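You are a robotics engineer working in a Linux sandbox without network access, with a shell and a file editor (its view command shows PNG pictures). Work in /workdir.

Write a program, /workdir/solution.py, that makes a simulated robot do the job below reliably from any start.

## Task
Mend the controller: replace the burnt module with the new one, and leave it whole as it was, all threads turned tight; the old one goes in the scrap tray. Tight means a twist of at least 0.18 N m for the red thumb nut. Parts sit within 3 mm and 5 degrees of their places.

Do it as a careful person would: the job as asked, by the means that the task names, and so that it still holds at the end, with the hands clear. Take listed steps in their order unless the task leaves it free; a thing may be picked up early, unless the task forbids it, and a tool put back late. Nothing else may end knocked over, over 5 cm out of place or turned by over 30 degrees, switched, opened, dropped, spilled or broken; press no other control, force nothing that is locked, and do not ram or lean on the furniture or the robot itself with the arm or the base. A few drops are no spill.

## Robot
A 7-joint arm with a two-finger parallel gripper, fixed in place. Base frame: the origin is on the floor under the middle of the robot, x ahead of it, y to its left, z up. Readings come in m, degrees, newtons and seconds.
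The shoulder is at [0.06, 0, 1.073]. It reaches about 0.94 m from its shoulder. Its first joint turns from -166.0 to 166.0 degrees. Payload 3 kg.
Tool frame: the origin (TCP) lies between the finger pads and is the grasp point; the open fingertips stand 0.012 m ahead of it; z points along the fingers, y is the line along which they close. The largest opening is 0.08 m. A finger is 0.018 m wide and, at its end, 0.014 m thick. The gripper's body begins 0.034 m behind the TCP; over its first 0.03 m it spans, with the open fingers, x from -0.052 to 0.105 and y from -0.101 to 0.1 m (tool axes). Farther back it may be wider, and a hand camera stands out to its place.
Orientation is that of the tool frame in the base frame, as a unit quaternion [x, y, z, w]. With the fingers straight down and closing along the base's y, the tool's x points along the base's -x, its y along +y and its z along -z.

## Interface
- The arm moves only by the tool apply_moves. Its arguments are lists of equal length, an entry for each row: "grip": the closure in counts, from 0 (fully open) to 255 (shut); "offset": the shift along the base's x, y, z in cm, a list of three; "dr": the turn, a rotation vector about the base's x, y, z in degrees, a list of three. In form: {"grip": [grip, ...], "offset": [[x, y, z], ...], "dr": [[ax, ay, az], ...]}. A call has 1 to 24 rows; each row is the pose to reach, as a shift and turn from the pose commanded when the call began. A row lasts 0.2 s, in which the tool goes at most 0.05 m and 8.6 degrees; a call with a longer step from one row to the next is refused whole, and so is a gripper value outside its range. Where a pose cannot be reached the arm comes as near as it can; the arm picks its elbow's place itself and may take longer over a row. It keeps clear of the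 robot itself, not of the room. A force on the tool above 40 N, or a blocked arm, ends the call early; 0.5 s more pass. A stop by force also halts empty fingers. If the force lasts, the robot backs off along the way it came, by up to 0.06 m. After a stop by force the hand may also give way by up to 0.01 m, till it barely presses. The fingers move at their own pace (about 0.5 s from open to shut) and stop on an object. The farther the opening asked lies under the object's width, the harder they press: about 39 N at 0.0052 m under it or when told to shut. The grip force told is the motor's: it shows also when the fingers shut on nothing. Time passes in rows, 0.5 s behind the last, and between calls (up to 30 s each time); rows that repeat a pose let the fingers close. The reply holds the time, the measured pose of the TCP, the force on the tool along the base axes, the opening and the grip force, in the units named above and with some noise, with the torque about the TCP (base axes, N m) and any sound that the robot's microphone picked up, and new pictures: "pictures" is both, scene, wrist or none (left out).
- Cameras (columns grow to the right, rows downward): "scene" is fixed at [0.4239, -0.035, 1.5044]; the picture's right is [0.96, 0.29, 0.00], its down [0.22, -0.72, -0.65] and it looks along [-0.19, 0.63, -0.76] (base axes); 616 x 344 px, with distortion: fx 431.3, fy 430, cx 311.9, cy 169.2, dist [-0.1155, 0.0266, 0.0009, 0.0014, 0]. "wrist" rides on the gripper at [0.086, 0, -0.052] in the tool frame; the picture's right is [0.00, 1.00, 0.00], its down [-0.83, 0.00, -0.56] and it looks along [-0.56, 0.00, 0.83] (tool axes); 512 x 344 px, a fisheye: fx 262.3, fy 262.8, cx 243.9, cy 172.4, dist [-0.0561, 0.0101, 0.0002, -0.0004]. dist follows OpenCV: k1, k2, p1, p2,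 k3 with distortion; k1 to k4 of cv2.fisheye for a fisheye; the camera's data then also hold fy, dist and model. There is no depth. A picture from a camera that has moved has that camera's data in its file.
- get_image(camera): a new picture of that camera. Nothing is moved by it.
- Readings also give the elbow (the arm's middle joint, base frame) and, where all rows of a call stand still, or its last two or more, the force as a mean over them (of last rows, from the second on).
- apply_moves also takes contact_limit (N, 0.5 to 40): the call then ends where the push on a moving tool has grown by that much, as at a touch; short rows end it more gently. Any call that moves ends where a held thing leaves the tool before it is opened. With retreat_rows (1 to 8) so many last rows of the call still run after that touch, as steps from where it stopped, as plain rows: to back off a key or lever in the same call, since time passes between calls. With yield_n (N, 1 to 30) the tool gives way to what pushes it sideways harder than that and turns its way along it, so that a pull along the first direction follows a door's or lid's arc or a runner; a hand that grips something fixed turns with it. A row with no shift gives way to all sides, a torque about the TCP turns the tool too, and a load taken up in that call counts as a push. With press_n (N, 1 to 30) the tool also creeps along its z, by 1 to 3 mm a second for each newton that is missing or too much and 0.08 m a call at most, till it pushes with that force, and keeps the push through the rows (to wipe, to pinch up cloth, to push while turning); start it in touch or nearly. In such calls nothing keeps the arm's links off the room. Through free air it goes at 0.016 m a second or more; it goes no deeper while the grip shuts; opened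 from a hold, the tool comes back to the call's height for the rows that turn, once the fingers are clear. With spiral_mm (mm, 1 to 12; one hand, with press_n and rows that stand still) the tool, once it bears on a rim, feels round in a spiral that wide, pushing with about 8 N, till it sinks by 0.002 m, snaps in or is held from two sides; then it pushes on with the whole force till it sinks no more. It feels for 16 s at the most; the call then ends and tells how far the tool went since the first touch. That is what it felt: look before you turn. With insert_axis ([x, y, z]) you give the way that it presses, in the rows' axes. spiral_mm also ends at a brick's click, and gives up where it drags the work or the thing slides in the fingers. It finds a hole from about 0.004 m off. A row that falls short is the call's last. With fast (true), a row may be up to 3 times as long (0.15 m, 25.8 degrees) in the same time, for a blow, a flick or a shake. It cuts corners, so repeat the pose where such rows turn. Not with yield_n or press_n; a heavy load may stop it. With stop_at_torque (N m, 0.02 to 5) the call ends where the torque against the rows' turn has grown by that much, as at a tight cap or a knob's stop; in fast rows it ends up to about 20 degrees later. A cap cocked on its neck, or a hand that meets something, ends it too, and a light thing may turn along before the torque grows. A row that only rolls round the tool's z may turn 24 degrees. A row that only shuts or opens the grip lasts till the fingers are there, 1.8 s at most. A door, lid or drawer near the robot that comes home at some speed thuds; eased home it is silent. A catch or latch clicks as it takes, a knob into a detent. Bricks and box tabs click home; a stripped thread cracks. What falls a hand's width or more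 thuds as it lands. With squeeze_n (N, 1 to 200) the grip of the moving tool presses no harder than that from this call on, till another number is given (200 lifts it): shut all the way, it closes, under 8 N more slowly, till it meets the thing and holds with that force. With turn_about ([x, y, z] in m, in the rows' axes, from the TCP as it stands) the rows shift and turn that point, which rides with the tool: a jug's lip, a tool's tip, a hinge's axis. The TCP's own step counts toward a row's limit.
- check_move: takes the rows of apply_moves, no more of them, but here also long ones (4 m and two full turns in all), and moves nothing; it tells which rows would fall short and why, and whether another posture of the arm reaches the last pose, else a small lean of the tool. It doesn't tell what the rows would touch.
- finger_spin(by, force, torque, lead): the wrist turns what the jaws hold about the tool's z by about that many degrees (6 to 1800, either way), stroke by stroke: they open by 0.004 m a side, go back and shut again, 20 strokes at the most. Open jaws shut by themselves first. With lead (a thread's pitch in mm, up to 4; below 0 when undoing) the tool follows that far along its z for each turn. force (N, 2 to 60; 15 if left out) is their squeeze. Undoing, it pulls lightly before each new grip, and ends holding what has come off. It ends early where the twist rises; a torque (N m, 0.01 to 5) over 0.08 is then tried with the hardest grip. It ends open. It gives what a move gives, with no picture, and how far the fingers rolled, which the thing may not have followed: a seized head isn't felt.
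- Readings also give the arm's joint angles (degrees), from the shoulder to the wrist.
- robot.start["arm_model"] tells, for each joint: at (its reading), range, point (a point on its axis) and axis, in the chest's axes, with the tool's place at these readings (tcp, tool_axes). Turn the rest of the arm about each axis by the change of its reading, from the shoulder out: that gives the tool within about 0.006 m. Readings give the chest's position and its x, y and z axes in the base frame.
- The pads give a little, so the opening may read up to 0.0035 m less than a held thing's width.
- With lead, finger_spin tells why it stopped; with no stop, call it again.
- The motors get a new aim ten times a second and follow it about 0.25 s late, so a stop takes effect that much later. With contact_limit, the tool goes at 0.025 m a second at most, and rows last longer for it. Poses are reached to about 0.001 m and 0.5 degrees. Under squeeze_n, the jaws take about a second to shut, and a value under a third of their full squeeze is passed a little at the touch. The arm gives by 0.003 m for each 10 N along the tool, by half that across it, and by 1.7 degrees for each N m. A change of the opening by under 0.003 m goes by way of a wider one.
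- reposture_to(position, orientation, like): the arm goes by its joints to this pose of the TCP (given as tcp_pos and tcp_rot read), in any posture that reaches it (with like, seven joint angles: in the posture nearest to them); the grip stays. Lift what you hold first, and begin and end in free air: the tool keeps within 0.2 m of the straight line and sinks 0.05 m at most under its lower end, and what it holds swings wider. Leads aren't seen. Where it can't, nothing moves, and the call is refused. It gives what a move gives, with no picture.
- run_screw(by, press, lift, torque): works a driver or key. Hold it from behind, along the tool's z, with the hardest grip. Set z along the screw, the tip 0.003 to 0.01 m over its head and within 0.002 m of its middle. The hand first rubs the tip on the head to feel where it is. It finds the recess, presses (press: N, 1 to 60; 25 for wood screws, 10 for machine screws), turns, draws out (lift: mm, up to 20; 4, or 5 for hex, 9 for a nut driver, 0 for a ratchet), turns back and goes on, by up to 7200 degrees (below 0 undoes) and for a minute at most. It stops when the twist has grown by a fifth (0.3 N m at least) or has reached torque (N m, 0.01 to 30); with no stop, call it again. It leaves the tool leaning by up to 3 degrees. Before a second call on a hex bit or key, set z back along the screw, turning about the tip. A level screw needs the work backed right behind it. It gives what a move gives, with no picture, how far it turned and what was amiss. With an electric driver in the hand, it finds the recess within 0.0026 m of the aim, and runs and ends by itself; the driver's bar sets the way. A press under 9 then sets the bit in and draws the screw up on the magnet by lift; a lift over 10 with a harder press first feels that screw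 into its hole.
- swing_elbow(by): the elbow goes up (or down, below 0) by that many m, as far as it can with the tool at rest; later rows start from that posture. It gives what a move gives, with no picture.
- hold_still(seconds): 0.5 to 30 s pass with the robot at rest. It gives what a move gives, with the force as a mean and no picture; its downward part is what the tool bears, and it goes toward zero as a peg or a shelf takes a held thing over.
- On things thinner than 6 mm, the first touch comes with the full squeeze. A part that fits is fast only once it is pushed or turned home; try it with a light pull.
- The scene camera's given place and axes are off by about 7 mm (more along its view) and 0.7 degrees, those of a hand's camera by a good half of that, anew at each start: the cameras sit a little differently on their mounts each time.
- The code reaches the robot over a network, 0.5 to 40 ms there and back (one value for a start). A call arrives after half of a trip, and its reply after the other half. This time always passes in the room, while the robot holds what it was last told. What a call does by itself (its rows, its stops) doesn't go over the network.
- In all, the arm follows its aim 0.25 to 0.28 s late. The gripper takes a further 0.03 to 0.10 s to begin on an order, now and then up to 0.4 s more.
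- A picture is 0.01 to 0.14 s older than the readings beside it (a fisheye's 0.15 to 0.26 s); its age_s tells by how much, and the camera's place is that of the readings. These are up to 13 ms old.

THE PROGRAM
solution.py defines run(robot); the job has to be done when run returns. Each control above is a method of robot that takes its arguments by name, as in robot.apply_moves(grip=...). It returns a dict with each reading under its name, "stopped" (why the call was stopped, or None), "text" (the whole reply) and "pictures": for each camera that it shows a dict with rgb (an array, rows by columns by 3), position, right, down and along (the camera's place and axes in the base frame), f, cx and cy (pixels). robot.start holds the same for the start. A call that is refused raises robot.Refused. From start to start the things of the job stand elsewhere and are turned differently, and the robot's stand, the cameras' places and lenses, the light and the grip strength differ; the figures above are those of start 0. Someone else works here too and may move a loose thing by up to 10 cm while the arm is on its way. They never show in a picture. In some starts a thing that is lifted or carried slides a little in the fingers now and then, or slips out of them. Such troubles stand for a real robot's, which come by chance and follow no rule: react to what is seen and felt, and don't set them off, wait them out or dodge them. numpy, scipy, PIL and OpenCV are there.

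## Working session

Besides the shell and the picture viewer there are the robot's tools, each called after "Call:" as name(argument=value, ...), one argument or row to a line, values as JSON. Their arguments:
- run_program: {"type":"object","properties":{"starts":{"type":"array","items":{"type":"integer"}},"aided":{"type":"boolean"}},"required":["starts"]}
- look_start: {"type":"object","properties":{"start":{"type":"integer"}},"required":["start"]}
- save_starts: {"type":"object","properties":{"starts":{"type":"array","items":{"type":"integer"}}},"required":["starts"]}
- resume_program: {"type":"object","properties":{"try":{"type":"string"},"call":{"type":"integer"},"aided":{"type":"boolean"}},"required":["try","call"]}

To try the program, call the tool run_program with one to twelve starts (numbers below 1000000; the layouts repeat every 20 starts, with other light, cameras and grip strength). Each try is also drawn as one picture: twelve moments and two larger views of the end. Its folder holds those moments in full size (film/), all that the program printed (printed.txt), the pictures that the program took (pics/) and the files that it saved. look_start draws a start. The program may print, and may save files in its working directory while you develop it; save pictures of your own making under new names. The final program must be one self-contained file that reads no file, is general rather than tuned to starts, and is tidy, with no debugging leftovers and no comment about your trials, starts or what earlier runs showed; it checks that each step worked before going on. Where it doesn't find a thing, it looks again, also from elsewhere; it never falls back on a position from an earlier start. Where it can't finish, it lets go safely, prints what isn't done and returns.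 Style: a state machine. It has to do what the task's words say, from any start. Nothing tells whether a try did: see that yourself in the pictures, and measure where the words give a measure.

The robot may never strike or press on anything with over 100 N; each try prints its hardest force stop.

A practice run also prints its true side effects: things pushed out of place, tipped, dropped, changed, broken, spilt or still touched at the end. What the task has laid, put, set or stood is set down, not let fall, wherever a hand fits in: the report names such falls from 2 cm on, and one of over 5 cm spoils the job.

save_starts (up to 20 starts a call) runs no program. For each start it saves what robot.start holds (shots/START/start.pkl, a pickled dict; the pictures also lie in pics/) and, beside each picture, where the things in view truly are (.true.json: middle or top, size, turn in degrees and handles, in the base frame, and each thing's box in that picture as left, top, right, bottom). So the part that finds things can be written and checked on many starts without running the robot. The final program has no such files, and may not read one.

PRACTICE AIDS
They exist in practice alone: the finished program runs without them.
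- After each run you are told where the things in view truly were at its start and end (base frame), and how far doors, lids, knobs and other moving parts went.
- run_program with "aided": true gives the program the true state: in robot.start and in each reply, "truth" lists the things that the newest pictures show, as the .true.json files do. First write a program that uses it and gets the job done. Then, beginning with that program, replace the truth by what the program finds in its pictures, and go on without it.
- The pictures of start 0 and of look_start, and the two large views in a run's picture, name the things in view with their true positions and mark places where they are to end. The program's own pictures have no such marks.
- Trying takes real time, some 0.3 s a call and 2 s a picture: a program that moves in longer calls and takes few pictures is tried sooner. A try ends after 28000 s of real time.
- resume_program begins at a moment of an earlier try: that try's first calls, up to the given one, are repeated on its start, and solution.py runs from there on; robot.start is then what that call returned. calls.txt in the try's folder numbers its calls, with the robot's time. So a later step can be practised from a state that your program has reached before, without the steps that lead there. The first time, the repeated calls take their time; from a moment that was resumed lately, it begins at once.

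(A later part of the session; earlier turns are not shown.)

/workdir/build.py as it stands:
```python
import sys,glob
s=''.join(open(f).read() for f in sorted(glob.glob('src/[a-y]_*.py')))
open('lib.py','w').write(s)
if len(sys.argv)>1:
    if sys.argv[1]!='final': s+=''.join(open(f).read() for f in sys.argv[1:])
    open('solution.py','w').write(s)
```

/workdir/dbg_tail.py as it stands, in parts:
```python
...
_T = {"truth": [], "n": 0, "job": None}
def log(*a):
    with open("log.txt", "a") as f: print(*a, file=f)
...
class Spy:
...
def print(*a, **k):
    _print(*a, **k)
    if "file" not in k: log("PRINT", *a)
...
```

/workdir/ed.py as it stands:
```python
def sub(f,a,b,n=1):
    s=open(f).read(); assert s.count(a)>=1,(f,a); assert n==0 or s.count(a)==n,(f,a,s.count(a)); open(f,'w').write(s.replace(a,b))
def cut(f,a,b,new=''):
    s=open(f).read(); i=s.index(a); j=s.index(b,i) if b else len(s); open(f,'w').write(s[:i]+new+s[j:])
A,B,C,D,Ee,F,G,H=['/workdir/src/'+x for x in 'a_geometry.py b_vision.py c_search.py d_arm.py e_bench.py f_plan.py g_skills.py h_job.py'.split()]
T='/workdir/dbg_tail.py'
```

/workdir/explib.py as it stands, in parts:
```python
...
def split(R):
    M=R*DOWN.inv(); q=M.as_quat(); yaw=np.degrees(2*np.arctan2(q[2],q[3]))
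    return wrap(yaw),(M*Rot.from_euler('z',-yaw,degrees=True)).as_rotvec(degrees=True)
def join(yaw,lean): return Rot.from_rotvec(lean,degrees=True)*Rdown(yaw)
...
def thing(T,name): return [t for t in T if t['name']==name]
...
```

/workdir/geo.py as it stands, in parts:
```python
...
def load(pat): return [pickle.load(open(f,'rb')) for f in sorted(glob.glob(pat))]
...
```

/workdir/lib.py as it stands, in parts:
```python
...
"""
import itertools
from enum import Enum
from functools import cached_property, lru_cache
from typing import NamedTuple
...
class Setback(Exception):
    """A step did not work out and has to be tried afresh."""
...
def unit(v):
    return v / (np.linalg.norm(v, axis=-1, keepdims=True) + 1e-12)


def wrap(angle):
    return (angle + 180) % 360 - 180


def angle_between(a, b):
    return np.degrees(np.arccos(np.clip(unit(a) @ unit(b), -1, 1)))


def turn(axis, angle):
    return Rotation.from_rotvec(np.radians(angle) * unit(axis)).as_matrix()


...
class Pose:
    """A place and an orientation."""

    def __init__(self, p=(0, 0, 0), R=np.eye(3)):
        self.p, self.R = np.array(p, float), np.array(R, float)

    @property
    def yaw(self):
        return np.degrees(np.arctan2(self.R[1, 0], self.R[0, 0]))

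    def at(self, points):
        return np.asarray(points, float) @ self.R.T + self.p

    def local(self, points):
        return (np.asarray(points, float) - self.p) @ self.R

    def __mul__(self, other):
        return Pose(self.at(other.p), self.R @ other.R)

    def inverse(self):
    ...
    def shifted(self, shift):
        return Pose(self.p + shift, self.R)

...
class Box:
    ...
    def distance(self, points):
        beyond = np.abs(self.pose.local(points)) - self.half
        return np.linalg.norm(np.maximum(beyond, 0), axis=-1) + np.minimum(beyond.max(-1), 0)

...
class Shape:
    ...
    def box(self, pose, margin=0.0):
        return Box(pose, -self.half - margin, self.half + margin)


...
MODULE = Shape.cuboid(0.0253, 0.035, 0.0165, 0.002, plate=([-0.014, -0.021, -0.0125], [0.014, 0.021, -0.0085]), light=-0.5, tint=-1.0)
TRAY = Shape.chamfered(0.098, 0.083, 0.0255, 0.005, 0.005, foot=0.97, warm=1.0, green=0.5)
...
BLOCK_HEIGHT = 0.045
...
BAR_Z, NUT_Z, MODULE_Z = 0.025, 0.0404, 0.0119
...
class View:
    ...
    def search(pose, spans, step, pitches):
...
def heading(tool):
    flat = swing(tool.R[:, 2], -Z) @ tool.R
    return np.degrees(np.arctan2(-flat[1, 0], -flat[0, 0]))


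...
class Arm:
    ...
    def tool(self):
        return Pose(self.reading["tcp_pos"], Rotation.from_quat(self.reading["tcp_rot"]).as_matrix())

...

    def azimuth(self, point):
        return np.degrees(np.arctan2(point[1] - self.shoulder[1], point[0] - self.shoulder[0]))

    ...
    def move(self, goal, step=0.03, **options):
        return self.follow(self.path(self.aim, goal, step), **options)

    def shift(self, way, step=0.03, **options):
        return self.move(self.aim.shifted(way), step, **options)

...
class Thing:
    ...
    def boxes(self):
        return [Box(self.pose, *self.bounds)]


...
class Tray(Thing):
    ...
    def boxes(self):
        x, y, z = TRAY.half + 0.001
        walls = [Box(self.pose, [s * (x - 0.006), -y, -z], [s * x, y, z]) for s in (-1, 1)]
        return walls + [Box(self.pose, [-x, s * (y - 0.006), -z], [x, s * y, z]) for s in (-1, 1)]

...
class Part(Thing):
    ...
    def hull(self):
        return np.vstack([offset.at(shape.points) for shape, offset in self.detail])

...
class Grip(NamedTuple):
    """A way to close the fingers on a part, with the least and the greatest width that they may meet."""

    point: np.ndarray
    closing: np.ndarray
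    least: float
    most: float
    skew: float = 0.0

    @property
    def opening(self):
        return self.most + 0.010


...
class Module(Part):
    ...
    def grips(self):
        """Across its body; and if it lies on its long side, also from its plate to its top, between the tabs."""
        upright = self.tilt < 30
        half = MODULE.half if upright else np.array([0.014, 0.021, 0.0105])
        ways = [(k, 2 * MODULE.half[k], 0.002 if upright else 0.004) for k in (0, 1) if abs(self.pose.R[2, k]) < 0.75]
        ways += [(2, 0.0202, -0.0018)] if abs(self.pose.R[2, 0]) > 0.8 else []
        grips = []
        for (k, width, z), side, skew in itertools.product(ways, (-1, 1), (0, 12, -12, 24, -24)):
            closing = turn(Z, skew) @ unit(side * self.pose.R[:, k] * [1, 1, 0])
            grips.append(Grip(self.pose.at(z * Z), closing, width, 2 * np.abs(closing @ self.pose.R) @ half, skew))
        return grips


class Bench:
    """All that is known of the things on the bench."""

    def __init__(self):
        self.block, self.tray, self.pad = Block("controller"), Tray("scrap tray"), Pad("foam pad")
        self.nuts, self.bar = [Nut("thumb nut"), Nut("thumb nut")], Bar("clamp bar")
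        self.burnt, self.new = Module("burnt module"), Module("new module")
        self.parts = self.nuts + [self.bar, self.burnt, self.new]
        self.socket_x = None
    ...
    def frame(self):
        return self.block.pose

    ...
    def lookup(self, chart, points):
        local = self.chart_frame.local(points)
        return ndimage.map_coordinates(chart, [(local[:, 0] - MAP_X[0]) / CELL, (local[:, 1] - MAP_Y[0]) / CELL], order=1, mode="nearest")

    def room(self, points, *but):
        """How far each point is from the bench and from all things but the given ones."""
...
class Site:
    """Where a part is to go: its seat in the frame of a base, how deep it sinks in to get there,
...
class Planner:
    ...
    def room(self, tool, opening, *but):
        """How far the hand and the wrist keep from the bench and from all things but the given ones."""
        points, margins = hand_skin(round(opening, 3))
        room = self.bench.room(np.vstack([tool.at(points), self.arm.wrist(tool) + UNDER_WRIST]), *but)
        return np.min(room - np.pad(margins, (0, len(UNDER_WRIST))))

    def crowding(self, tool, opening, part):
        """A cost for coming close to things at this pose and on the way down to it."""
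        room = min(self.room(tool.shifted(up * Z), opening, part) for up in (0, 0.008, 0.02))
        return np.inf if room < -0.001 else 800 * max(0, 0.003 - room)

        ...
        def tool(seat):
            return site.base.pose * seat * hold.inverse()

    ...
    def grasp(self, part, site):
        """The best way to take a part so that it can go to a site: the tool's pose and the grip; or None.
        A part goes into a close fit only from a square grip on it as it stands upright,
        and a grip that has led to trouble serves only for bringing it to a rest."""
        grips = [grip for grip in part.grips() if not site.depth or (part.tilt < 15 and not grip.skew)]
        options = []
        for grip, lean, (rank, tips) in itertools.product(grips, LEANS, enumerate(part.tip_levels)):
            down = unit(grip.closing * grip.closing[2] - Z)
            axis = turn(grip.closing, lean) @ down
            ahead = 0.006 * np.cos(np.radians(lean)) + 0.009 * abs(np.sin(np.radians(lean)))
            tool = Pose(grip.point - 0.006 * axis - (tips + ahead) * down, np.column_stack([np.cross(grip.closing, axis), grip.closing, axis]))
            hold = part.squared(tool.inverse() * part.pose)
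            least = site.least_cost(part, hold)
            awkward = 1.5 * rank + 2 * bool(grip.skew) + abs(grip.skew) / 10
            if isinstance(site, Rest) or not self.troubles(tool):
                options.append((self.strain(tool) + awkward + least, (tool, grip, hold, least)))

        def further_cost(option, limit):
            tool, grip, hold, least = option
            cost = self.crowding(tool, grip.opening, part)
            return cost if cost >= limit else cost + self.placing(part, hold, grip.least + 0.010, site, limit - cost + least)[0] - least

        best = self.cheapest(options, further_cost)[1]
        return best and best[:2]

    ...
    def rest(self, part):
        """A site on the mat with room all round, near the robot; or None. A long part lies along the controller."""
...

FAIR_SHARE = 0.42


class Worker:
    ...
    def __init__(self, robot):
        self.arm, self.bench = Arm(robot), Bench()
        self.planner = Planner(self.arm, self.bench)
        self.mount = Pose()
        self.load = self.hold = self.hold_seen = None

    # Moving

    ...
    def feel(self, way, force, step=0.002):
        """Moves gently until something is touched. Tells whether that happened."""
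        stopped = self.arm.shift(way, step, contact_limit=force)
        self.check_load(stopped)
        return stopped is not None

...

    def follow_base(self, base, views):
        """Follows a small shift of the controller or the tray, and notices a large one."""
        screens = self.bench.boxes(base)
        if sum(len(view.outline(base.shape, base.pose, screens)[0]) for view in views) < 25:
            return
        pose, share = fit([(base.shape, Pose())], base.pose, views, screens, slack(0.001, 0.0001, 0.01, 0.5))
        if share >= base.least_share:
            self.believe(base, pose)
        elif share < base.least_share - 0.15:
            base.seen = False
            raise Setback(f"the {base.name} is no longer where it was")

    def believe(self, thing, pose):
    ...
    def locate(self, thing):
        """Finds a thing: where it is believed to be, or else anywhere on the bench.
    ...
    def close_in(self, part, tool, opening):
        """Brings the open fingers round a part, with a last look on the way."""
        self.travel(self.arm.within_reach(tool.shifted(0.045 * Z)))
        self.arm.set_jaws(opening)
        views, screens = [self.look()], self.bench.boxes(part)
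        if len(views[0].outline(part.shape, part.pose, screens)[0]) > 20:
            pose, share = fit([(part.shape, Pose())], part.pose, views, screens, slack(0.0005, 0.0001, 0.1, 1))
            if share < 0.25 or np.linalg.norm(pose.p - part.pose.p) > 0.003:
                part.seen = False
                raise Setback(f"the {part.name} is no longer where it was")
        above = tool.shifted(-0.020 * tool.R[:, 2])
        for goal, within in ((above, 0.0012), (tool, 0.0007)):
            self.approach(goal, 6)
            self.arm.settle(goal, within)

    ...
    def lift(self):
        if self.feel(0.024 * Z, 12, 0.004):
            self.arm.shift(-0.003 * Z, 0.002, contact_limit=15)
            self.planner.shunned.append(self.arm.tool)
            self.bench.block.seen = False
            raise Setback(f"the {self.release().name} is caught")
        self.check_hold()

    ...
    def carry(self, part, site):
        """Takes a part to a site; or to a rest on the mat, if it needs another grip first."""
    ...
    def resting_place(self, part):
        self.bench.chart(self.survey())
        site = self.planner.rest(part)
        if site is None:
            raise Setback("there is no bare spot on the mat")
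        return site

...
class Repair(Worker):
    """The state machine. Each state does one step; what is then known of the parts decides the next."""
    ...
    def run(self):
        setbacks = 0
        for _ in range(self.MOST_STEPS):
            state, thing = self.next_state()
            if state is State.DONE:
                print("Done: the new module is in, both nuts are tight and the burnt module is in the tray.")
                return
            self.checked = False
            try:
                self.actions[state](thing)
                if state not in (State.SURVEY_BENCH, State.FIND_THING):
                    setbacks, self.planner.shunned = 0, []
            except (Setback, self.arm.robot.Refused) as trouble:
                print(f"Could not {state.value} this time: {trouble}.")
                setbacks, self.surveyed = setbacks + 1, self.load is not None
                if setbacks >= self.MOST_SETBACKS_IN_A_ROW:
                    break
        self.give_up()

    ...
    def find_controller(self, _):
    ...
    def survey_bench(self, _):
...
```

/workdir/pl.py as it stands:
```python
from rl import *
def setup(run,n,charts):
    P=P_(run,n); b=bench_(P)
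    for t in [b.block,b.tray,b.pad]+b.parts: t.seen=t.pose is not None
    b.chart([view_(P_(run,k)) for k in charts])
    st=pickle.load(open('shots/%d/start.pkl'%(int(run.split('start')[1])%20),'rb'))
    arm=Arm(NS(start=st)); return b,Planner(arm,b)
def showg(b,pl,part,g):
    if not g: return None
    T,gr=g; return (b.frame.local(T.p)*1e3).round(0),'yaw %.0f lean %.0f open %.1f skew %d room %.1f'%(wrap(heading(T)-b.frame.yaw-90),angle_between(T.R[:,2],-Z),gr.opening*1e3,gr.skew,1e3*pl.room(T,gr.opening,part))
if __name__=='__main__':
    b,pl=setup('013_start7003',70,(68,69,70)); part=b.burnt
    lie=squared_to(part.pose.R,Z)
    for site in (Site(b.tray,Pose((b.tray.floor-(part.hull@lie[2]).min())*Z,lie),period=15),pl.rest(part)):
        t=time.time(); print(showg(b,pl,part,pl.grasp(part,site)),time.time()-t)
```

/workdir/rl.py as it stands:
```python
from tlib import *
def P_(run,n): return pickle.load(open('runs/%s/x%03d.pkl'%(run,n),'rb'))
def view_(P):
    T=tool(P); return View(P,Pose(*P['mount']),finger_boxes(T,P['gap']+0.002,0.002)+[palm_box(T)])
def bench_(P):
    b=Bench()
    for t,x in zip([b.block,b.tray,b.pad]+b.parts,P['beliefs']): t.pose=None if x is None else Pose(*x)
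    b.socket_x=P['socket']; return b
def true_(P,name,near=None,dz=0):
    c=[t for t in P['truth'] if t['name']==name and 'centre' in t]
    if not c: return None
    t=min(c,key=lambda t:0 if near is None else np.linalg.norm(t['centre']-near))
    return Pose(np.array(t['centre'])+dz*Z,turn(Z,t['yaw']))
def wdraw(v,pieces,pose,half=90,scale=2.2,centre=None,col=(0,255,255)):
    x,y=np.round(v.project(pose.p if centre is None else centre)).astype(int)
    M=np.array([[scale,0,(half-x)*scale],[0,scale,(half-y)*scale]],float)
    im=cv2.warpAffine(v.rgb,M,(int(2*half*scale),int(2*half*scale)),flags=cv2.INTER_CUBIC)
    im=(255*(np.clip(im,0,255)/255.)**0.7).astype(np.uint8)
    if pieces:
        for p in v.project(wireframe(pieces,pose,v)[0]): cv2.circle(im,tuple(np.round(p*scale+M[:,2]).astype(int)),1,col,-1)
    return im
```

```bash
cd /workdir; python - <<'EOF'
from ed import *
sub(A,'import itertools\n','import itertools\nfrom collections import Counter\n')
sub(G,'''        self.load = self.hold = self.hold_seen = None
''','''        self.load = self.hold = self.hold_seen = None
        self.doubts = Counter()
''')
sub(G,'''    def follow_base(self, base, views):
        """Follows a small shift of the controller or the tray, and notices a large one."""
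        screens = self.bench.boxes(base)
''','''    def doubt(self, thing):
        """A glance has not shown a thing in its place. It is looked for, twice at the most in one step."""
        self.doubts[thing] += 1
        if self.doubts[thing] <= 2:
            thing.seen = False
            raise Setback(f"the {thing.name} does not seem to be where it was")

    def follow_base(self, base, views):
        """Follows a small shift of the controller or the tray, and notices a large one."""
        views, screens = [view for view in views if view.camera.p[2] > base.pose.p[2] + 0.04], self.bench.boxes(base)
''')
sub(G,'''            base.seen = False
            raise Setback(f"the {base.name} is no longer where it was")
''','''            self.doubt(base)
''')
sub(G,'''                part.seen = False
                raise Setback(f"the {part.name} is no longer where it was")
''','''                self.doubt(part)
''')
sub(H,'setbacks, self.planner.shunned = 0, []','setbacks, self.doubts, self.planner.shunned = 0, Counter(), []')
sub(G,'''        if self.feel(0.024 * Z, 12, 0.004):
            self.arm.shift(-0.003 * Z, 0.002, contact_limit=15)
''','''        """Lifts the gripped part clear, or lets it go again if it is caught on something."""
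        start = self.arm.aim
        if self.feel(0.024 * Z, 12, 0.004) or self.arm.pull > HEAVIEST_PART:
            self.arm.move(start, 0.002, contact_limit=15)
''')
sub(G,'FAIR_SHARE = 0.42\n','FAIR_SHARE = 0.42\nHEAVIEST_PART = 5.5\n')
sub(D,'''    def azimuth(''','''    @property
    def pull(self):
        """The downward force on the tool, in newtons."""
        return -self.reading["ft_force"][2]

    def azimuth(''')
sub(F,'''            cost = self.crowding(tool, grip.opening, part)
''','''            cost = self.crowding(tool, grip.opening, part)
            if cost < limit and self.room(tool, grip.least, part) < -0.002:
                return np.inf
''')
EOF
python build.py; grep -h "refit .* \[98. " runs/018*/log.txt runs/020*/log.txt | awk '{print $2}' | sort -n | tr '\n' ' '; echo
cat > z8.py <<'EOF'
from pl import *
import sys,re,lib
from multiprocessing import Pool
def prep(run):
    L=open('runs/%s/log.txt'%run).read().split('\n')
    i=[j for j,l in enumerate(L) if 'FIT_MODULE' in l][0]
    n=[int(l.split()[1]) for l in L[i:] if l.startswith('      pic')][0]
    k=[j for j,l in enumerate(L) if 'SURVEY_BENCH' in l][0]
    ch=[int(l.split()[1]) for l in L[k:] if l.startswith('      pic')][:3]
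    return setup(run,n,list(range(1,6))+ch)
def job(run):
    b,pl=prep(run); part=b.new; home=part.pose.p.copy(); rng=np.random.default_rng(int(run[-5:].strip('t'))); out=[]
    site=Site(b.block, Pose([b.socket_x, 0, MODULE_Z]), 0.005)
    while len(out)<25:
        r,a,yaw=0.1*np.sqrt(rng.random()),rng.random()*360,rng.random()*360
        p=home+turn(Z,a)@X*r; p[2]=b.level+MODULE_Z
        pose=Pose(p,turn(Z,yaw)); hull=pose.at(part.hull[::3]); hull[:,2]=np.maximum(hull[:,2],b.level+0.006)
        if min(x.distance(hull).min() for x in b.boxes(part)+[TRAY.box(b.tray.pose)])<0.003 or b.lookup(b.clutter,hull).max()>0.002 or b.frame.local(p)[1]<-0.2: continue
        part.pose=pose; g=pl.grasp(part,site); kind='d'
        if not g:
            g=pl.grasp(part,pl.rest(part)); kind='r' if g else 'X'
        out.append((kind,(b.frame.local(p)[:2]*1e3).round(0),round(wrap(yaw-b.frame.yaw))))
    return run,out
if __name__=='__main__':
    import glob
    runs=sorted(f[5:] for f in glob.glob('runs/018*'))+['020_start72%02d'%k for k in (12,15,16,17,18,19)]+['020_start7113']
    with Pool(2) as P:
        R=P.map(job,runs,1)
    pickle.dump(R,open('z8.pkl','wb'))
    for run,out in R: print(run,''.join(o[0] for o in out),[(o[1].tolist(),o[2]) for o in out if o[0]=='X'])
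EOF
time OMP_NUM_THREADS=1 python z8.py
```

```text
0.25 0.38 0.39 0.41 0.41 0.45 0.45 0.45 0.46 0.46 0.46 0.46 0.48 0.48 0.48 0.49 0.50 0.50 0.51 0.52 0.52 0.53 0.53 0.54 0.54 0.55 0.55 0.57 0.57 0.57 0.58 0.60 0.60 0.60 0.61 0.62 0.62 0.63 0.63 0.64 0.64 0.65 0.67 0.67 0.68 0.69 0.69 0.70 0.71 0.72 0.75 
018_start30000 dddXdrdddrdddXddrrrddrrdr [([-142.0, 15.0], -32), ([-145.0, 37.0], 77)]
018_start30101 dddrdddddddddddddddddrrdd []
018_start30202 drrdddddddrdXrrddrdXrdrdd [([-159.0, 59.0], -41), ([-134.0, 40.0], 0)]
018_start30303 ddddddddddddddddddddddddd []
018_start30404 rddddddrddrrrddrddrddrdrr []
018_start30505 drddddrddrrddddddddrddddd []
018_start30606 dddrddddrdddddrdddddddddd []
018_start30707 ddrdddrrdddddrrrdddddddrd []
018_start30808 dddrrrddddrdddddrddrddddd []
018_start30909 ddrdrrXrddrdrrrrXrdddddrd [([-153.0, 29.0], -31), ([-178.0, 11.0], -102)]
018_start31010 ddrdrddddrdddddddrdddrdrd []
018_start31111 ddrdrdrrdddddrdddddrdrdrd []
020_start7212 rddrrrrrrdrddrrrrrXdrrrdr [([-149.0, 42.0], 27)]
020_start7215 ddddddddddddddddddrrdddrd []
020_start7216 ddrrrrddrddddrddrrdrrddrd []
020_start7217 Xrdrrdrrrrdddrrrrrddrdrdr [([-107.0, 117.0], 25)]
020_start7218 ddddrddddddddddddrddddddd []
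020_start7219 rdddddddddddddddrdddddrdd []
020_start7113 ddddddddddddddddddddddddd []
real	2m19.429s
user	4m35.005s
sys	0m0.414s
```

```bash
cd /workdir; cat > z9.py <<'EOF'
from z8 import *
R=pickle.load(open('z8.pkl','rb'))
cases=[(run,o[1],o[2]) for run,out in R for o in out if o[0]=='X']+[('020_start7212',np.array([-139.9,53.6]),10)]
def mk(skews,offs,tilts):
    def grips(self):
        half=MODULE.half; out=[]
        for k,side,skew,off,tilt in itertools.product((0,1),(-1,1),skews,offs,tilts):
            closing=turn(Z,skew)@unit(side*self.pose.R[:,k]*[1,1,0]); closing=unit(closing+np.tan(np.radians(tilt))*Z)
            out.append(Grip(self.pose.at([0,0,0.002])+off*half[1-k]*self.pose.R[:,1-k],closing,2*half[k],2*np.abs(closing@self.pose.R)@half,skew))
        return out
    return grips
V={'off':mk((0,12,-12,24,-24),(-0.5,0.5),(0,)),'skew':mk((36,-36),(0,),(0,)),'tilt':mk((0,24,-24),(0,),(-10,10)),'tilt16':mk((0,24,-24),(0,),(-16,16))}
def job(c):
    run,xy,yaw=c; b,pl=prep(run); part=b.new; part.pose=b.frame*Pose([*(xy/1e3),MODULE_Z-BLOCK_HEIGHT],turn(Z,yaw)); site=pl.rest(part); s=[]
    for name,f in V.items():
        Module.grips=f; g=pl.grasp(part,site); s.append(name+': '+(showg(b,pl,part,g)[1] if g else '-'))
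    return run[4:],xy,yaw,s
if __name__=='__main__':
    with Pool(2) as P:
        for r in P.map(job,cases,1): print(*r)
EOF
time OMP_NUM_THREADS=1 python z9.py
```

```text
start30000 [-142.   15.] -32 ['off: yaw 124 lean 38 open 47.4 skew -24 room 1.0', 'skew: yaw -68 lean 30 open 51.0 skew -36 room 1.0', 'tilt: yaw 80 lean 24 open 54.5 skew 24 room -0.4', 'tilt16: yaw 55 lean 27 open 48.2 skew 0 room -0.9']
start30000 [-145.   37.] 77 ['off: -', 'skew: -', 'tilt: -', 'tilt16: yaw 97 lean 34 open 50.5 skew 24 room -0.0']
start30202 [-159.   59.] -41 ['off: -', 'skew: -', 'tilt: yaw 111 lean 43 open 49.6 skew -24 room 0.7', 'tilt16: yaw -153 lean 21 open 55.2 skew -24 room 0.5']
start30202 [-134.   40.] 0 ['off: -', 'skew: -', 'tilt: -', 'tilt16: yaw 85 lean 37 open 48.2 skew 0 room 0.9']
start30909 [-153.   29.] -31 ['off: -', 'skew: -', 'tilt: -', 'tilt16: -']
start30909 [-178.   11.] -102 ['off: yaw -126 lean 14 open 47.3 skew -24 room 0.6', 'skew: yaw -138 lean 14 open 51.0 skew -36 room 0.6', 'tilt: yaw -125 lean 17 open 49.6 skew -24 room -0.7', 'tilt16: yaw -124 lean 21 open 50.5 skew -24 room 2.9']
start7212 [-149.   42.] 27 ['off: -', 'skew: -', 'tilt: -', 'tilt16: yaw 26 lean 17 open 38.9 skew 0 room -0.6']
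start7217 [-107.  117.] 25 ['off: yaw -155 lean 14 open 35.3 skew 0 room 0.6', 'skew: yaw -29 lean 14 open 53.2 skew 36 room 4.4', 'tilt: -', 'tilt16: -']
start7212 [-139.9   53.6] 10 ['off: -', 'skew: -', 'tilt: -', 'tilt16: -']
real	0m53.013s
user	1m34.827s
sys	0m0.176s
```

```bash
cd /workdir; cat > z10.py <<'EOF'
from z9 import *
base=Module.grips
def job(c):
    run,xy,yaw=c; b,pl=prep(run); part=b.new; part.pose=b.frame*Pose([*(xy/1e3),MODULE_Z-BLOCK_HEIGHT],turn(Z,yaw)); site=pl.rest(part); s=[]
    for name,f,levels in (('base',base,(-0.0055,0)),('high',base,(0.003,)),('tilt16',mk((0,12,-12,24,-24),(0,),(-16,16)),(-0.0055,0))):
        Module.grips=f; Module.tip_levels=levels; rooms=[]
        def crowding(tool,opening,part):
            r=min(pl.room(tool.shifted(up*Z),opening,part) for up in (0,0.008,0.02))
            if np.linalg.norm(tool.p-part.pose.p)<0.04: rooms.append((r,pl.room(tool,opening-0.012,part),wrap(heading(tool)-b.frame.yaw-90),angle_between(tool.R[:,2],-Z)))
            return np.inf
        pl.crowding=crowding; pl.grasp(part,site)
        r=max(rooms); s.append('%s %.1f yaw %.0f lean %.0f'%(name,1e3*r[0],r[2],r[3]))
    return run[4:],xy,yaw,s
if __name__=='__main__':
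    with Pool(2) as P:
        for r in P.map(job,cases,1): print(*r)
EOF
time OMP_NUM_THREADS=1 python z10.py
```

```text
start30000 [-142.   15.] -32 ['base -3.3 yaw 124 lean 46', 'high -3.3 yaw 124 lean 46', 'tilt16 2.5 yaw 66 lean 30']
start30000 [-145.   37.] 77 ['base -9.1 yaw 143 lean 46', 'high -8.9 yaw 143 lean 14', 'tilt16 -0.0 yaw -83 lean 30']
start30202 [-159.   59.] -41 ['base -3.3 yaw -29 lean 0', 'high -3.3 yaw -29 lean 0', 'tilt16 2.0 yaw 144 lean 37']
start30202 [-134.   40.] 0 ['base -7.2 yaw 24 lean 3', 'high -6.6 yaw 24 lean 0', 'tilt16 0.9 yaw 85 lean 37']
start30909 [-153.   29.] -31 ['base -5.8 yaw -145 lean 14', 'high -5.8 yaw -145 lean 14', 'tilt16 -4.8 yaw -131 lean 21']
start30909 [-178.   11.] -102 ['base -4.5 yaw 12 lean 22', 'high -4.5 yaw 12 lean 22', 'tilt16 2.9 yaw -124 lean 21']
start7212 [-149.   42.] 27 ['base -5.9 yaw 15 lean 3', 'high -5.0 yaw 3 lean 7', 'tilt16 -0.6 yaw 26 lean 17']
start7217 [-107.  117.] 25 ['base -2.5 yaw -143 lean 14', 'high -1.0 yaw -143 lean 14', 'tilt16 -2.4 yaw -165 lean 21']
start7212 [-139.9   53.6] 10 ['base -5.5 yaw 10 lean 3', 'high -6.1 yaw 10 lean 0', 'tilt16 -1.8 yaw 10 lean 16']
real	0m51.546s
user	1m32.147s
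sys	0m0.177s
```

```bash
cd /workdir; python - <<'EOF'
from ed import *
cut(Ee,'''        grips = []
        for (k, width, z), side, skew''','''class Bench:''','''        grips = []
        for (k, width, z), side, skew, slant in itertools.product(ways, (-1, 1), (0, 12, -12, 24, -24), (0, 18, -18) if upright else (0,)):
            level = turn(Z, skew) @ unit(side * self.pose.R[:, k] * [1, 1, 0])
            closing = turn(np.cross(level, Z), slant) @ level
            grips.append(Grip(self.pose.at(z * Z), closing, width, 2 * np.abs(closing @ self.pose.R) @ half, abs(skew) + 3 * abs(slant)))
        return grips


''')
sub(Ee,'''    """A way to close the fingers on a part, with the least and the greatest width that they may meet."""''',
'''    """A way to close the fingers on a part: the least and the greatest width that they may meet, and how far from square they are."""''')
sub(F,'abs(grip.skew) / 10','grip.skew / 10')
EOF
python build.py; cat > z11.py <<'EOF'
from z9 import *
def job(c):
    run,xy,yaw=c; b,pl=prep(run); part=b.new; part.pose=b.frame*Pose([*(xy/1e3),MODULE_Z-BLOCK_HEIGHT],turn(Z,yaw)); site=pl.rest(part); t=time.time()
    g=pl.grasp(part,site)
    return run[4:],xy,yaw,showg(b,pl,part,g),'%.1fs'%(time.time()-t)
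if __name__=='__main__':
    with Pool(2) as P:
        for r in P.map(job,cases,1): print(*r)
EOF
OMP_NUM_THREADS=1 python z11.py
cat > exp2_tail.py <<'EOF'

import os, re
_START = int(re.search(r"start(\d+)", os.getcwd()).group(1))
_grips = Module.grips
def run(robot):
    job = _T["job"] = Repair(Spy(robot))
    job.find_controller(None); job.survey_bench(None)
    new = job.bench.new
    for k, (width, skew) in enumerate(((0.0253, 54), (0.035, 54), (0.0253, 78), (0.035, 78))):
        Module.grips = lambda self: [g for g in _grips(self) if abs(g.least - width) < 0.001 and g.skew == skew]
        try:
            job.carry(new, job.resting_place(new)); print("carried", width, skew)
        except Setback as e: print("setback", width, skew, e)
    job.locate(new); print("tilt %.1f" % new.tilt)
EOF
python build.py dbg_tail.py exp2_tail.py
```

```text
start30000 [-142.   15.] -32 (array([-145.,   12.,  -18.]), 'yaw 56 lean 23 open 48.4 skew 54 room -0.6') 6.8s
start30000 [-145.   37.] 77 (array([-147.,   32.,  -17.]), 'yaw 95 lean 38 open 50.6 skew 78 room 1.1') 7.3s
start30202 [-159.   59.] -41 (array([-162.,   56.,  -18.]), 'yaw -153 lean 23 open 55.3 skew 78 room 0.8') 4.8s
start30202 [-134.   40.] 0 (array([-137.,   35.,  -17.]), 'yaw 84 lean 38 open 48.4 skew 54 room 1.9') 5.9s
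start30909 [-153.   29.] -31 None 3.8s
start30909 [-178.   11.] -102 (array([-179.,    7.,  -18.]), 'yaw -124 lean 23 open 50.6 skew 78 room 1.4') 3.1s
start7212 [-149.   42.] 27 (array([-153.,   41.,  -19.]), 'yaw 26 lean 19 open 39.2 skew 54 room 0.6') 4.7s
start7217 [-107.  117.] 25 None 4.3s
start7212 [-139.9   53.6] 10 None 6.6s
```

Call:
run_program(
  starts=[48106,48113,48115,48108],
  aided=true,
)

```text
start 48106: the program ran to its end; ended at 266 s after 170 calls; force stops 0; side effects: none; picture: runs/021_start48106/film.png
truly, at the start (base frame, m): power module middle [0.428, 0.527, 0.799], turned -45.0 degrees; new module middle [0.23, 0.594, 0.754], turned -75.0 degrees; power module middle [0.499, 0.456, 0.799], turned -45.0 degrees; clamp bar middle [0.463, 0.491, 0.81], turned -45.0 degrees; red thumb nut middle [0.394, 0.561, 0.822], turned -45.0 degrees; red thumb nut middle [0.532, 0.422, 0.822], turned -45.0 degrees; burnt module middle [0.463, 0.491, 0.799], turned -45.0 degrees; scrap tray top [0.374, 0.388, 0.744], turned -106.0 degrees; pink foam pad middle [0.222, 0.526, 0.746], turned -33.0 degrees; orange lead middle [0.128, 0.679, 0.743]; black lead middle [0.056, 0.746, 0.743]; orange plug middle [0.219, 0.737, 0.746], turned -45.0 degrees; orange plug middle [0.185, 0.771, 0.746], turned -45.0 degrees; black plug middle [0.147, 0.803, 0.746], turned -45.0 degrees; scrap tray middle [0.374, 0.388, 0.752], turned -106.0 degrees; black plug middle [0.113, 0.837, 0.746], turned -45.0 degrees
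truly, at the end (base frame, m): power module middle [0.428, 0.527, 0.799], turned -45.0 degrees; new module middle [0.55, 0.293, 0.754], turned -67.0 degrees; power module middle [0.499, 0.456, 0.799], turned -45.0 degrees; clamp bar middle [0.463, 0.491, 0.81], turned -45.0 degrees; red thumb nut middle [0.532, 0.422, 0.822], turned -45.0 degrees; burnt module middle [0.463, 0.491, 0.799], turned -45.0 degrees; scrap tray top [0.374, 0.388, 0.744], turned -106.0 degrees; scrap tray middle [0.374, 0.388, 0.752], turned -106.0 degrees; heater controller block middle [0.463, 0.491, 0.782], turned -45.0 degrees; leaflet middle [0.607, 0.707, 0.873], turned -50.0 degrees; pink foam pad middle [0.222, 0.526, 0.746], turned -33.0 degrees
carried 0.0253 54
carried 0.035 54
carried 0.0253 78
carried 0.035 78
tilt 0.0

start 48113: the program ran to its end; ended at 256 s after 156 calls; force stops 0; side effects: none; picture: runs/021_start48113/film.png
truly, at the start (base frame, m): power module middle [0.575, 0.07, 0.799], turned -90.0 degrees; new module middle [0.465, 0.265, 0.754], turned 114.0 degrees; power module middle [0.575, -0.03, 0.799], turned -90.0 degrees; clamp bar middle [0.575, 0.02, 0.81], turned -90.0 degrees; red thumb nut middle [0.575, 0.118, 0.822], turned -90.0 degrees; red thumb nut middle [0.575, -0.078, 0.822], turned -90.0 degrees; burnt module middle [0.575, 0.02, 0.799], turned -90.0 degrees; scrap tray top [0.437, -0.02, 0.744], turned -81.0 degrees; pink foam pad middle [0.45, 0.19, 0.746], turned -87.0 degrees; orange lead middle [0.471, 0.39, 0.743]; orange plug middle [0.576, 0.366, 0.746], turned -90.0 degrees; orange plug middle [0.576, 0.414, 0.746], turned -90.0 degrees; black lead middle [0.467, 0.488, 0.743]; black plug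 middle [0.572, 0.464, 0.746], turned -90.0 degrees; black plug middle [0.572, 0.512, 0.746], turned -90.0 degrees; heater controller block middle [0.575, 0.02, 0.782], turned -90.0 degrees
truly, at the end (base frame, m): power module middle [0.575, 0.07, 0.799], turned -90.0 degrees; new module middle [0.436, -0.184, 0.754], turned -94.0 degrees; clamp bar middle [0.575, 0.02, 0.81], turned -90.0 degrees; red thumb nut middle [0.575, -0.078, 0.822], turned -90.0 degrees; burnt module middle [0.575, 0.02, 0.799], turned -90.0 degrees; scrap tray top [0.437, -0.02, 0.744], turned -81.0 degrees; scrap tray middle [0.437, -0.02, 0.752], turned -81.0 degrees; heater controller block middle [0.575, 0.02, 0.782], turned -90.0 degrees; pink foam pad middle [0.45, 0.19, 0.746], turned -87.0 degrees; leaflet middle [0.823, 0.03, 0.873], turned -89.0 degrees
carried 0.0253 54
carried 0.035 54
setback 0.0253 78 the fingers did not close on the new module
carried 0.035 78
tilt 0.0

start 48115: the program ran to its end; ended at 264 s after 166 calls; force stops 0; side effects: none; picture: runs/021_start48115/film.png
truly, at the start (base frame, m): power module middle [0.357, 0.598, 0.799], turned -45.0 degrees; new module middle [0.308, 0.441, 0.754], turned 134.0 degrees; power module middle [0.428, 0.527, 0.799], turned -45.0 degrees; clamp bar middle [0.392, 0.562, 0.81], turned -45.0 degrees; red thumb nut middle [0.323, 0.631, 0.822], turned -45.0 degrees; red thumb nut middle [0.462, 0.493, 0.822], turned -45.0 degrees; burnt module middle [0.392, 0.562, 0.799], turned -45.0 degrees; scrap tray top [0.382, 0.397, 0.744], turned -40.0 degrees; scrap tray middle [0.382, 0.397, 0.752], turned -40.0 degrees; heater controller block middle [0.392, 0.562, 0.782], turned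 -45.0 degrees; pink foam pad middle [0.184, 0.594, 0.746], turned -42.0 degrees; leaflet middle [0.546, 0.771, 0.873], turned -56.0 degrees
truly, at the end (base frame, m): power module middle [0.357, 0.598, 0.799], turned -45.0 degrees; new module middle [0.247, 0.469, 0.754], turned -64.0 degrees; power module middle [0.428, 0.527, 0.799], turned -45.0 degrees; clamp bar middle [0.392, 0.562, 0.81], turned -45.0 degrees; red thumb nut middle [0.323, 0.631, 0.822], turned -45.0 degrees; red thumb nut middle [0.462, 0.493, 0.822], turned -45.0 degrees; burnt module middle [0.392, 0.562, 0.799], turned -45.0 degrees; scrap tray top [0.382, 0.397, 0.744], turned -40.0 degrees; pink foam pad middle [0.184, 0.594, 0.746], turned -42.0 degrees; scrap tray middle [0.382, 0.397, 0.752], turned -40.0 degrees; heater controller block middle [0.392, 0.562, 0.782], turned -45.0 degrees; leaflet middle [0.546, 0.771, 0.873], turned -56.0 degrees
carried 0.0253 54
carried 0.035 54
carried 0.0253 78
setback 0.035 78 the new module is caught
tilt 0.0

start 48108: the program ran to its end; ended at 266 s after 162 calls; force stops 0; side effects: none; picture: runs/021_start48108/film.png
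truly, at the start (base frame, m): power module middle [0.23, 0.725, 0.799], turned 0.0 degrees; new module middle [0.182, 0.529, 0.754], turned -155.0 degrees; power module middle [0.33, 0.725, 0.799], turned 0.0 degrees; clamp bar middle [0.28, 0.725, 0.81], turned 0.0 degrees; red thumb nut middle [0.182, 0.725, 0.822], turned 0.0 degrees; red thumb nut middle [0.378, 0.725, 0.822], turned 0.0 degrees; burnt module middle [0.28, 0.725, 0.799], turned 0.0 degrees; scrap tray top [0.333, 0.593, 0.744], turned -82.0 degrees; scrap tray middle [0.333, 0.593, 0.752], turned -82.0 degrees
truly, at the end (base frame, m): power module middle [0.23, 0.725, 0.799], turned 0.0 degrees; new module middle [0.22, 0.566, 0.754], turned -1.0 degrees; power module middle [0.33, 0.725, 0.799], turned 0.0 degrees; clamp bar middle [0.28, 0.725, 0.81], turned 0.0 degrees; red thumb nut middle [0.182, 0.725, 0.822], turned 0.0 degrees; red thumb nut middle [0.378, 0.725, 0.822], turned 0.0 degrees; burnt module middle [0.28, 0.725, 0.799], turned 0.0 degrees; scrap tray top [0.333, 0.593, 0.744], turned -82.0 degrees; pink foam pad middle [0.11, 0.6, 0.746], turned 3.0 degrees; scrap tray middle [0.333, 0.593, 0.752], turned -82.0 degrees; heater controller block middle [0.28, 0.725, 0.782], turned 0.0 degrees; orange lead middle [-0.09, 0.621, 0.743]; orange plug middle [-0.066, 0.726, 0.746], turned 0.0 degrees; orange plug middle [-0.114, 0.726, 0.746], turned 0.0 degrees; leaflet middle [0.294, 0.951, 0.873], turned -6.0 degrees; black lead middle [-0.188, 0.617, 0.743]
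carried 0.0253 54
carried 0.035 54
carried 0.0253 78
carried 0.035 78
tilt 0.0
```

```bash
cd /workdir; for d in runs/021*; do echo $d; grep -h "grasp\|inspect\|release" $d/log.txt | sed 's/  */ /g; s/new module//; s/array//' | cut -c1-130; done | head -40
```

```text
runs/021_start48106
 inspect True  at [-237.4 -91.8 -33.5] yaw 150.2 tilt 0.0 ERR [-0.7 -0.1 -0.6] dyaw -179.7 true tilt 0
 grasp  Rest (([-240.7, -90. , -20.1]), 'yaw -30 lean 18 open 0.039 room 2.8', 'skew', 54) 0.2s
 release  at [ 179.9 -160. -30.6] yaw -0.0 tilt 0.1 ERR [ 4.5 -0.5 2.3] dyaw 0.0 true tilt 0
 inspect True  at [ 174.7 -160.3 -33.3] yaw -0.1 tilt 0.0 ERR [-0.7 -0.9 -0.3] dyaw -0.0 true tilt 0
 grasp  Rest (([ 174.7, -156.6, -19.8]), 'yaw 90 lean 18 open 0.048 room 1.7', 'skew', 54) 0.4s
 release  at [200. -80.6 -25.9] yaw 0.0 tilt 0.1 ERR [-0.3 -3.8 7. ] dyaw 0.1 true tilt 0
 inspect True  at [199.8 -77. -32.8] yaw 0.2 tilt 0.0 ERR [-0.5 -0.2 0.2] dyaw 0.2 true tilt 0
 grasp  Rest (([203.5, -78.3, -18.9]), 'yaw -23 lean 18 open 0.051 room 1.7', 'skew', 78) 0.5s
 release  at [ 180.8 -159.9 -29.3] yaw -0.2 tilt 0.3 ERR [-2.5 -2.6 3.6] dyaw -0.1 true tilt 0
 inspect True  at [ 182.8 -158.3 -34. ] yaw 0.8 tilt 0.0 ERR [-0.4 -0.9 -1.1] dyaw 0.8 true tilt 0
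 grasp  Rest (([ 184.1, -161.9, -20.1]), 'yaw -66 lean 18 open 0.055 room -0.1', 'skew', 78) 1.5s
 release  at [199.5 -80.5 -29.7] yaw 0.4 tilt 0.1 ERR [-2.9 -1.6 3.2] dyaw 22.5 true tilt 0
 inspect True  at [202.3 -79.2 -33.9] yaw 158.1 tilt 0.0 ERR [-0.1 -0.3 -0.9] dyaw -179.8 true tilt 0
runs/021_start48108
 inspect True  at [ -99.9 -195. -33.9] yaw -155.0 tilt 0.0 ERR [ 0.8 0. -1.8] dyaw 0.5 true tilt 0
 grasp  Rest (([-103.3, -196.5, -20.5]), 'yaw 25 lean 18 open 0.039 room 2.4', 'skew', 54) 0.3s
 release  at [ 200.5 -139.4 -30.3] yaw -30.2 tilt 0.2 ERR [-3.3 2.1 1.8] dyaw 0.3 true tilt 0
 inspect True  at [ 205.1 -141.5 -34.1] yaw -30.0 tilt 0.0 ERR [ 1.3 0.1 -2. ] dyaw 0.4 true tilt 0
 grasp  Rest (([ 203.2, -144.7, -20.6]), 'yaw 60 lean 18 open 0.048 room 0.9', 'skew', 54) 0.4s
 release  at [ -60.3 -159.9 -28.2] yaw 0.0 tilt 0.5 ERR [0.8 4.4 3.9] dyaw -0.1 true tilt 0
 inspect True  at [ -60.6 -165.1 -33.6] yaw 0.7 tilt 0.0 ERR [ 0.5 -0.7 -1.4] dyaw 0.6 true tilt 0
 grasp  Rest (([ -64.2, -163.9, -19.7]), 'yaw -23 lean 18 open 0.051 room 0.9', 'skew', 78) 0.7s
 release  at [ 199.8 -139.9 -29.3] yaw 0.1 tilt 0.2 ERR [2.9 5.8 2.8] dyaw -1.0 true tilt 0
 inspect True  at [ 197.5 -146.4 -34.4] yaw 0.8 tilt 0.0 ERR [ 0.6 -0.7 -2.2] dyaw -0.4 true tilt 0
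 grasp  Rest (([ 196.1, -142.8, -20.5]), 'yaw -66 lean 18 open 0.055 room -0.5', 'skew', 78) 1.2s
 release  at [ -59.9 -160.2 -31.2] yaw -0.1 tilt 0.2 ERR [-0.2 -0.4 0.9] dyaw 1.0 true tilt 0
 inspect True  at [ -59.1 -160.5 -33.9] yaw -1.0 tilt 0.0 ERR [ 0.6 -0.7 -1.8] dyaw 0.0 true tilt 0
runs/021_start48113
 inspect True  at [-245.7 -109.4 -33. ] yaw 24.0 tilt 0.0 ERR [-0.5 -0.3 0. ] dyaw -179.8 true tilt 0
 grasp  Rest (([-249. , -110.9, -19.6]), 'yaw -156 lean 18 open 0.039 room 3.3', 'skew', 54) 0.3s
 release  at [ 200.9 -140.7 -31.6] yaw 0.0 tilt 0.1 ERR [-1.9 -0.5 1.4] dyaw 0.2 true tilt 0
 inspect True  at [ 202.1 -140.8 -33.4] yaw 0.5 tilt 0.0 ERR [-0.6 -0.7 -0.3] dyaw 0.7 true tilt 0
 grasp  Rest (([ 202.1, -137.1, -20. ]), 'yaw -89 lean 18 open 0.048 room 1.6', 'skew', 54) 0.4s
 release  at [199.9 -60.4 -26.7] yaw -0.1 tilt 0.2 ERR [-0.2 -3.2 6.3] dyaw 1.1 true tilt 0
 inspect True  at [200. -56.8 -33.3] yaw -1.3 tilt 0.0 ERR [-0. 0.3 -0.3] dyaw -0.2 true tilt 0
 grasp  Rest (([196.3, -58. , -19.5]), 'yaw 22 lean 18 open 0.051 room 1.1', 'skew', 78) 0.6s
 inspect True  at [212. -52.6 -33.2] yaw 19.2 tilt 0.0 ERR [-0.1 -0.4 -0.2] dyaw 0.3 true tilt 0
 grasp  Rest (([214.4, -55.6, -19.4]), 'yaw -47 lean 18 open 0.055 room 0.6', 'skew', 78) 0.9s
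 release  at [ 199.9 -139.5 -30.1] yaw -0.0 tilt 0.2 ERR [-3.9 -0.3 2.9] dyaw 4.2 true tilt 0
```

```bash
cd /workdir; python build.py final; cp -r src src_022; python - <<'EOF'
import ast,re,collections
s=open('solution.py').read(); t=ast.parse(s)
defs=set()
for n in ast.walk(t):
    if isinstance(n,(ast.FunctionDef,ast.ClassDef)): defs.add(n.name)
    if isinstance(n,ast.Name) and isinstance(n.ctx,ast.Store): defs.add(n.id)
    if isinstance(n,ast.Attribute) and isinstance(n.ctx,ast.Store): defs.add(n.attr)
    if isinstance(n,ast.arg): defs.add(n.arg)
    if isinstance(n,(ast.Import,ast.ImportFrom)): defs|={a.asname or a.name for a in n.names}
used={n.id for n in ast.walk(t) if isinstance(n,ast.Name) and isinstance(n.ctx,ast.Load)}|{n.attr for n in ast.walk(t) if isinstance(n,ast.Attribute) and isinstance(n.ctx,ast.Load)}
print('unused:',sorted(defs-used))
L=s.split('\n'); print(len(L),'lines; longest',max(map(len,L)),'; >140:',sum(len(l)>140 for l in L))
print([l.strip() for l in L if re.search(r'open\(|pickle|truth|debug|trial|start \d|TODO|sleep',l)])
print([l.strip() for l in L if '#' in l and not l.startswith('# ---')])
for i,l in enumerate(L):
    if len(l)>140: print(i+1,len(l),l.strip()[:110])
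EOF
grep -n "0.0025\|+ np.flatnonzero" solution.py
```

```text
unused: ['_', '__mul__']
1783 lines; longest 159 ; >140: 5
[]
['# Moving', '# Looking', '# Handling', '# What is where', '# The states']
584 141 return [Box(tool, [-x - margin, side * (opening / 2 + inner), back], [x + margin, side * (opening / 2 + outer 
597 148 ([0.04, -0.024, -0.11], [0.112, 0.024, -0.040]), ([-0.054, -0.04, -0.11], [0, 0.04, -0.036]), ([-0.05, -0.05, 
1097 143 tool = Pose(grip.point - 0.006 * axis - (tips + ahead) * down, np.column_stack([np.cross(grip.closing, axis), 
1125 144 bare = np.min([self.bench.lookup(self.bench.bare, self.bench.frame.at(spots + x * X)) for x in np.linspace(-le
1635 159 poses = [arm.aimed_at(frame.p, front + yaw, distance, tilt) for yaw, distance, tilt in ((-70, 0.23, 34), (0, 0
475:        values += list(sample(view.channels["warm"] - view.channels["green"], view.project(points))[0 + np.flatnonzero(seen)])
905:        if min(box.distance(point) for box in solids) < thing.shape.half.min() - 0.0025:
1552:        return nut.tight and self.bench.frame.local(nut.pose.p)[2] > NUT_Z + 0.0025
```

```bash
cd /workdir && ls && wc -l src/*.py solution.py && awk 'length>140 {print FILENAME": "FNR": "length}' src/*.py && grep -n "0 + np.flatnonzero" src/*.py
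```

```text
blk.py
build.py
cal.pkl
cal005.pkl
data_tail.py
dbg.py
dbg_tail.py
drop_tail.py
e20.py
ed.py
ev.py
exp2_tail.py
exp_tail.py
explib.py
final_018.py
geo.py
ih.py
lg.py
lib.py
mont.py
ms.py
pics
pl.py
rl.py
runs
shots
solution.py
src
src_010
src_011
src_017
src_018
src_020
src_022
st.py
start0
t1.py
t2.py
t3.py
t4.py
t5.py
t6.py
t7.py
t8.py
t9.py
t_cal.py
t_cal2.py
t_mod0.py
tlib.py
u1.py
u2.py
u3.py
u4.py
u5.py
u6.py
v
vis.py
w1.py
w2.pkl
w2.py
w3.py
w4.py
w5.py
w6.py
w7.py
y1.py
y2.py
y3.py
z1.pkl
z1.py
z10.py
z11.py
z2.py
z3.py
z4.py
z5.py
z6.py
z7.py
z8.pkl
z8.py
z9.py
   185 src/a_geometry.py
   234 src/b_vision.py
   139 src/c_search.py
   164 src/d_arm.py
   264 src/e_bench.py
   185 src/f_plan.py
   308 src/g_skills.py
   303 src/h_job.py
  1782 solution.py
  3564 total
src/d_arm.py: 26: 141
src/d_arm.py: 39: 148
src/f_plan.py: 111: 143
src/f_plan.py: 139: 144
src/h_job.py: 156: 159
src/c_search.py:56:        values += list(sample(view.channels["warm"] - view.channels["green"], view.project(points))[0 + np.flatnonzero(seen)])
```

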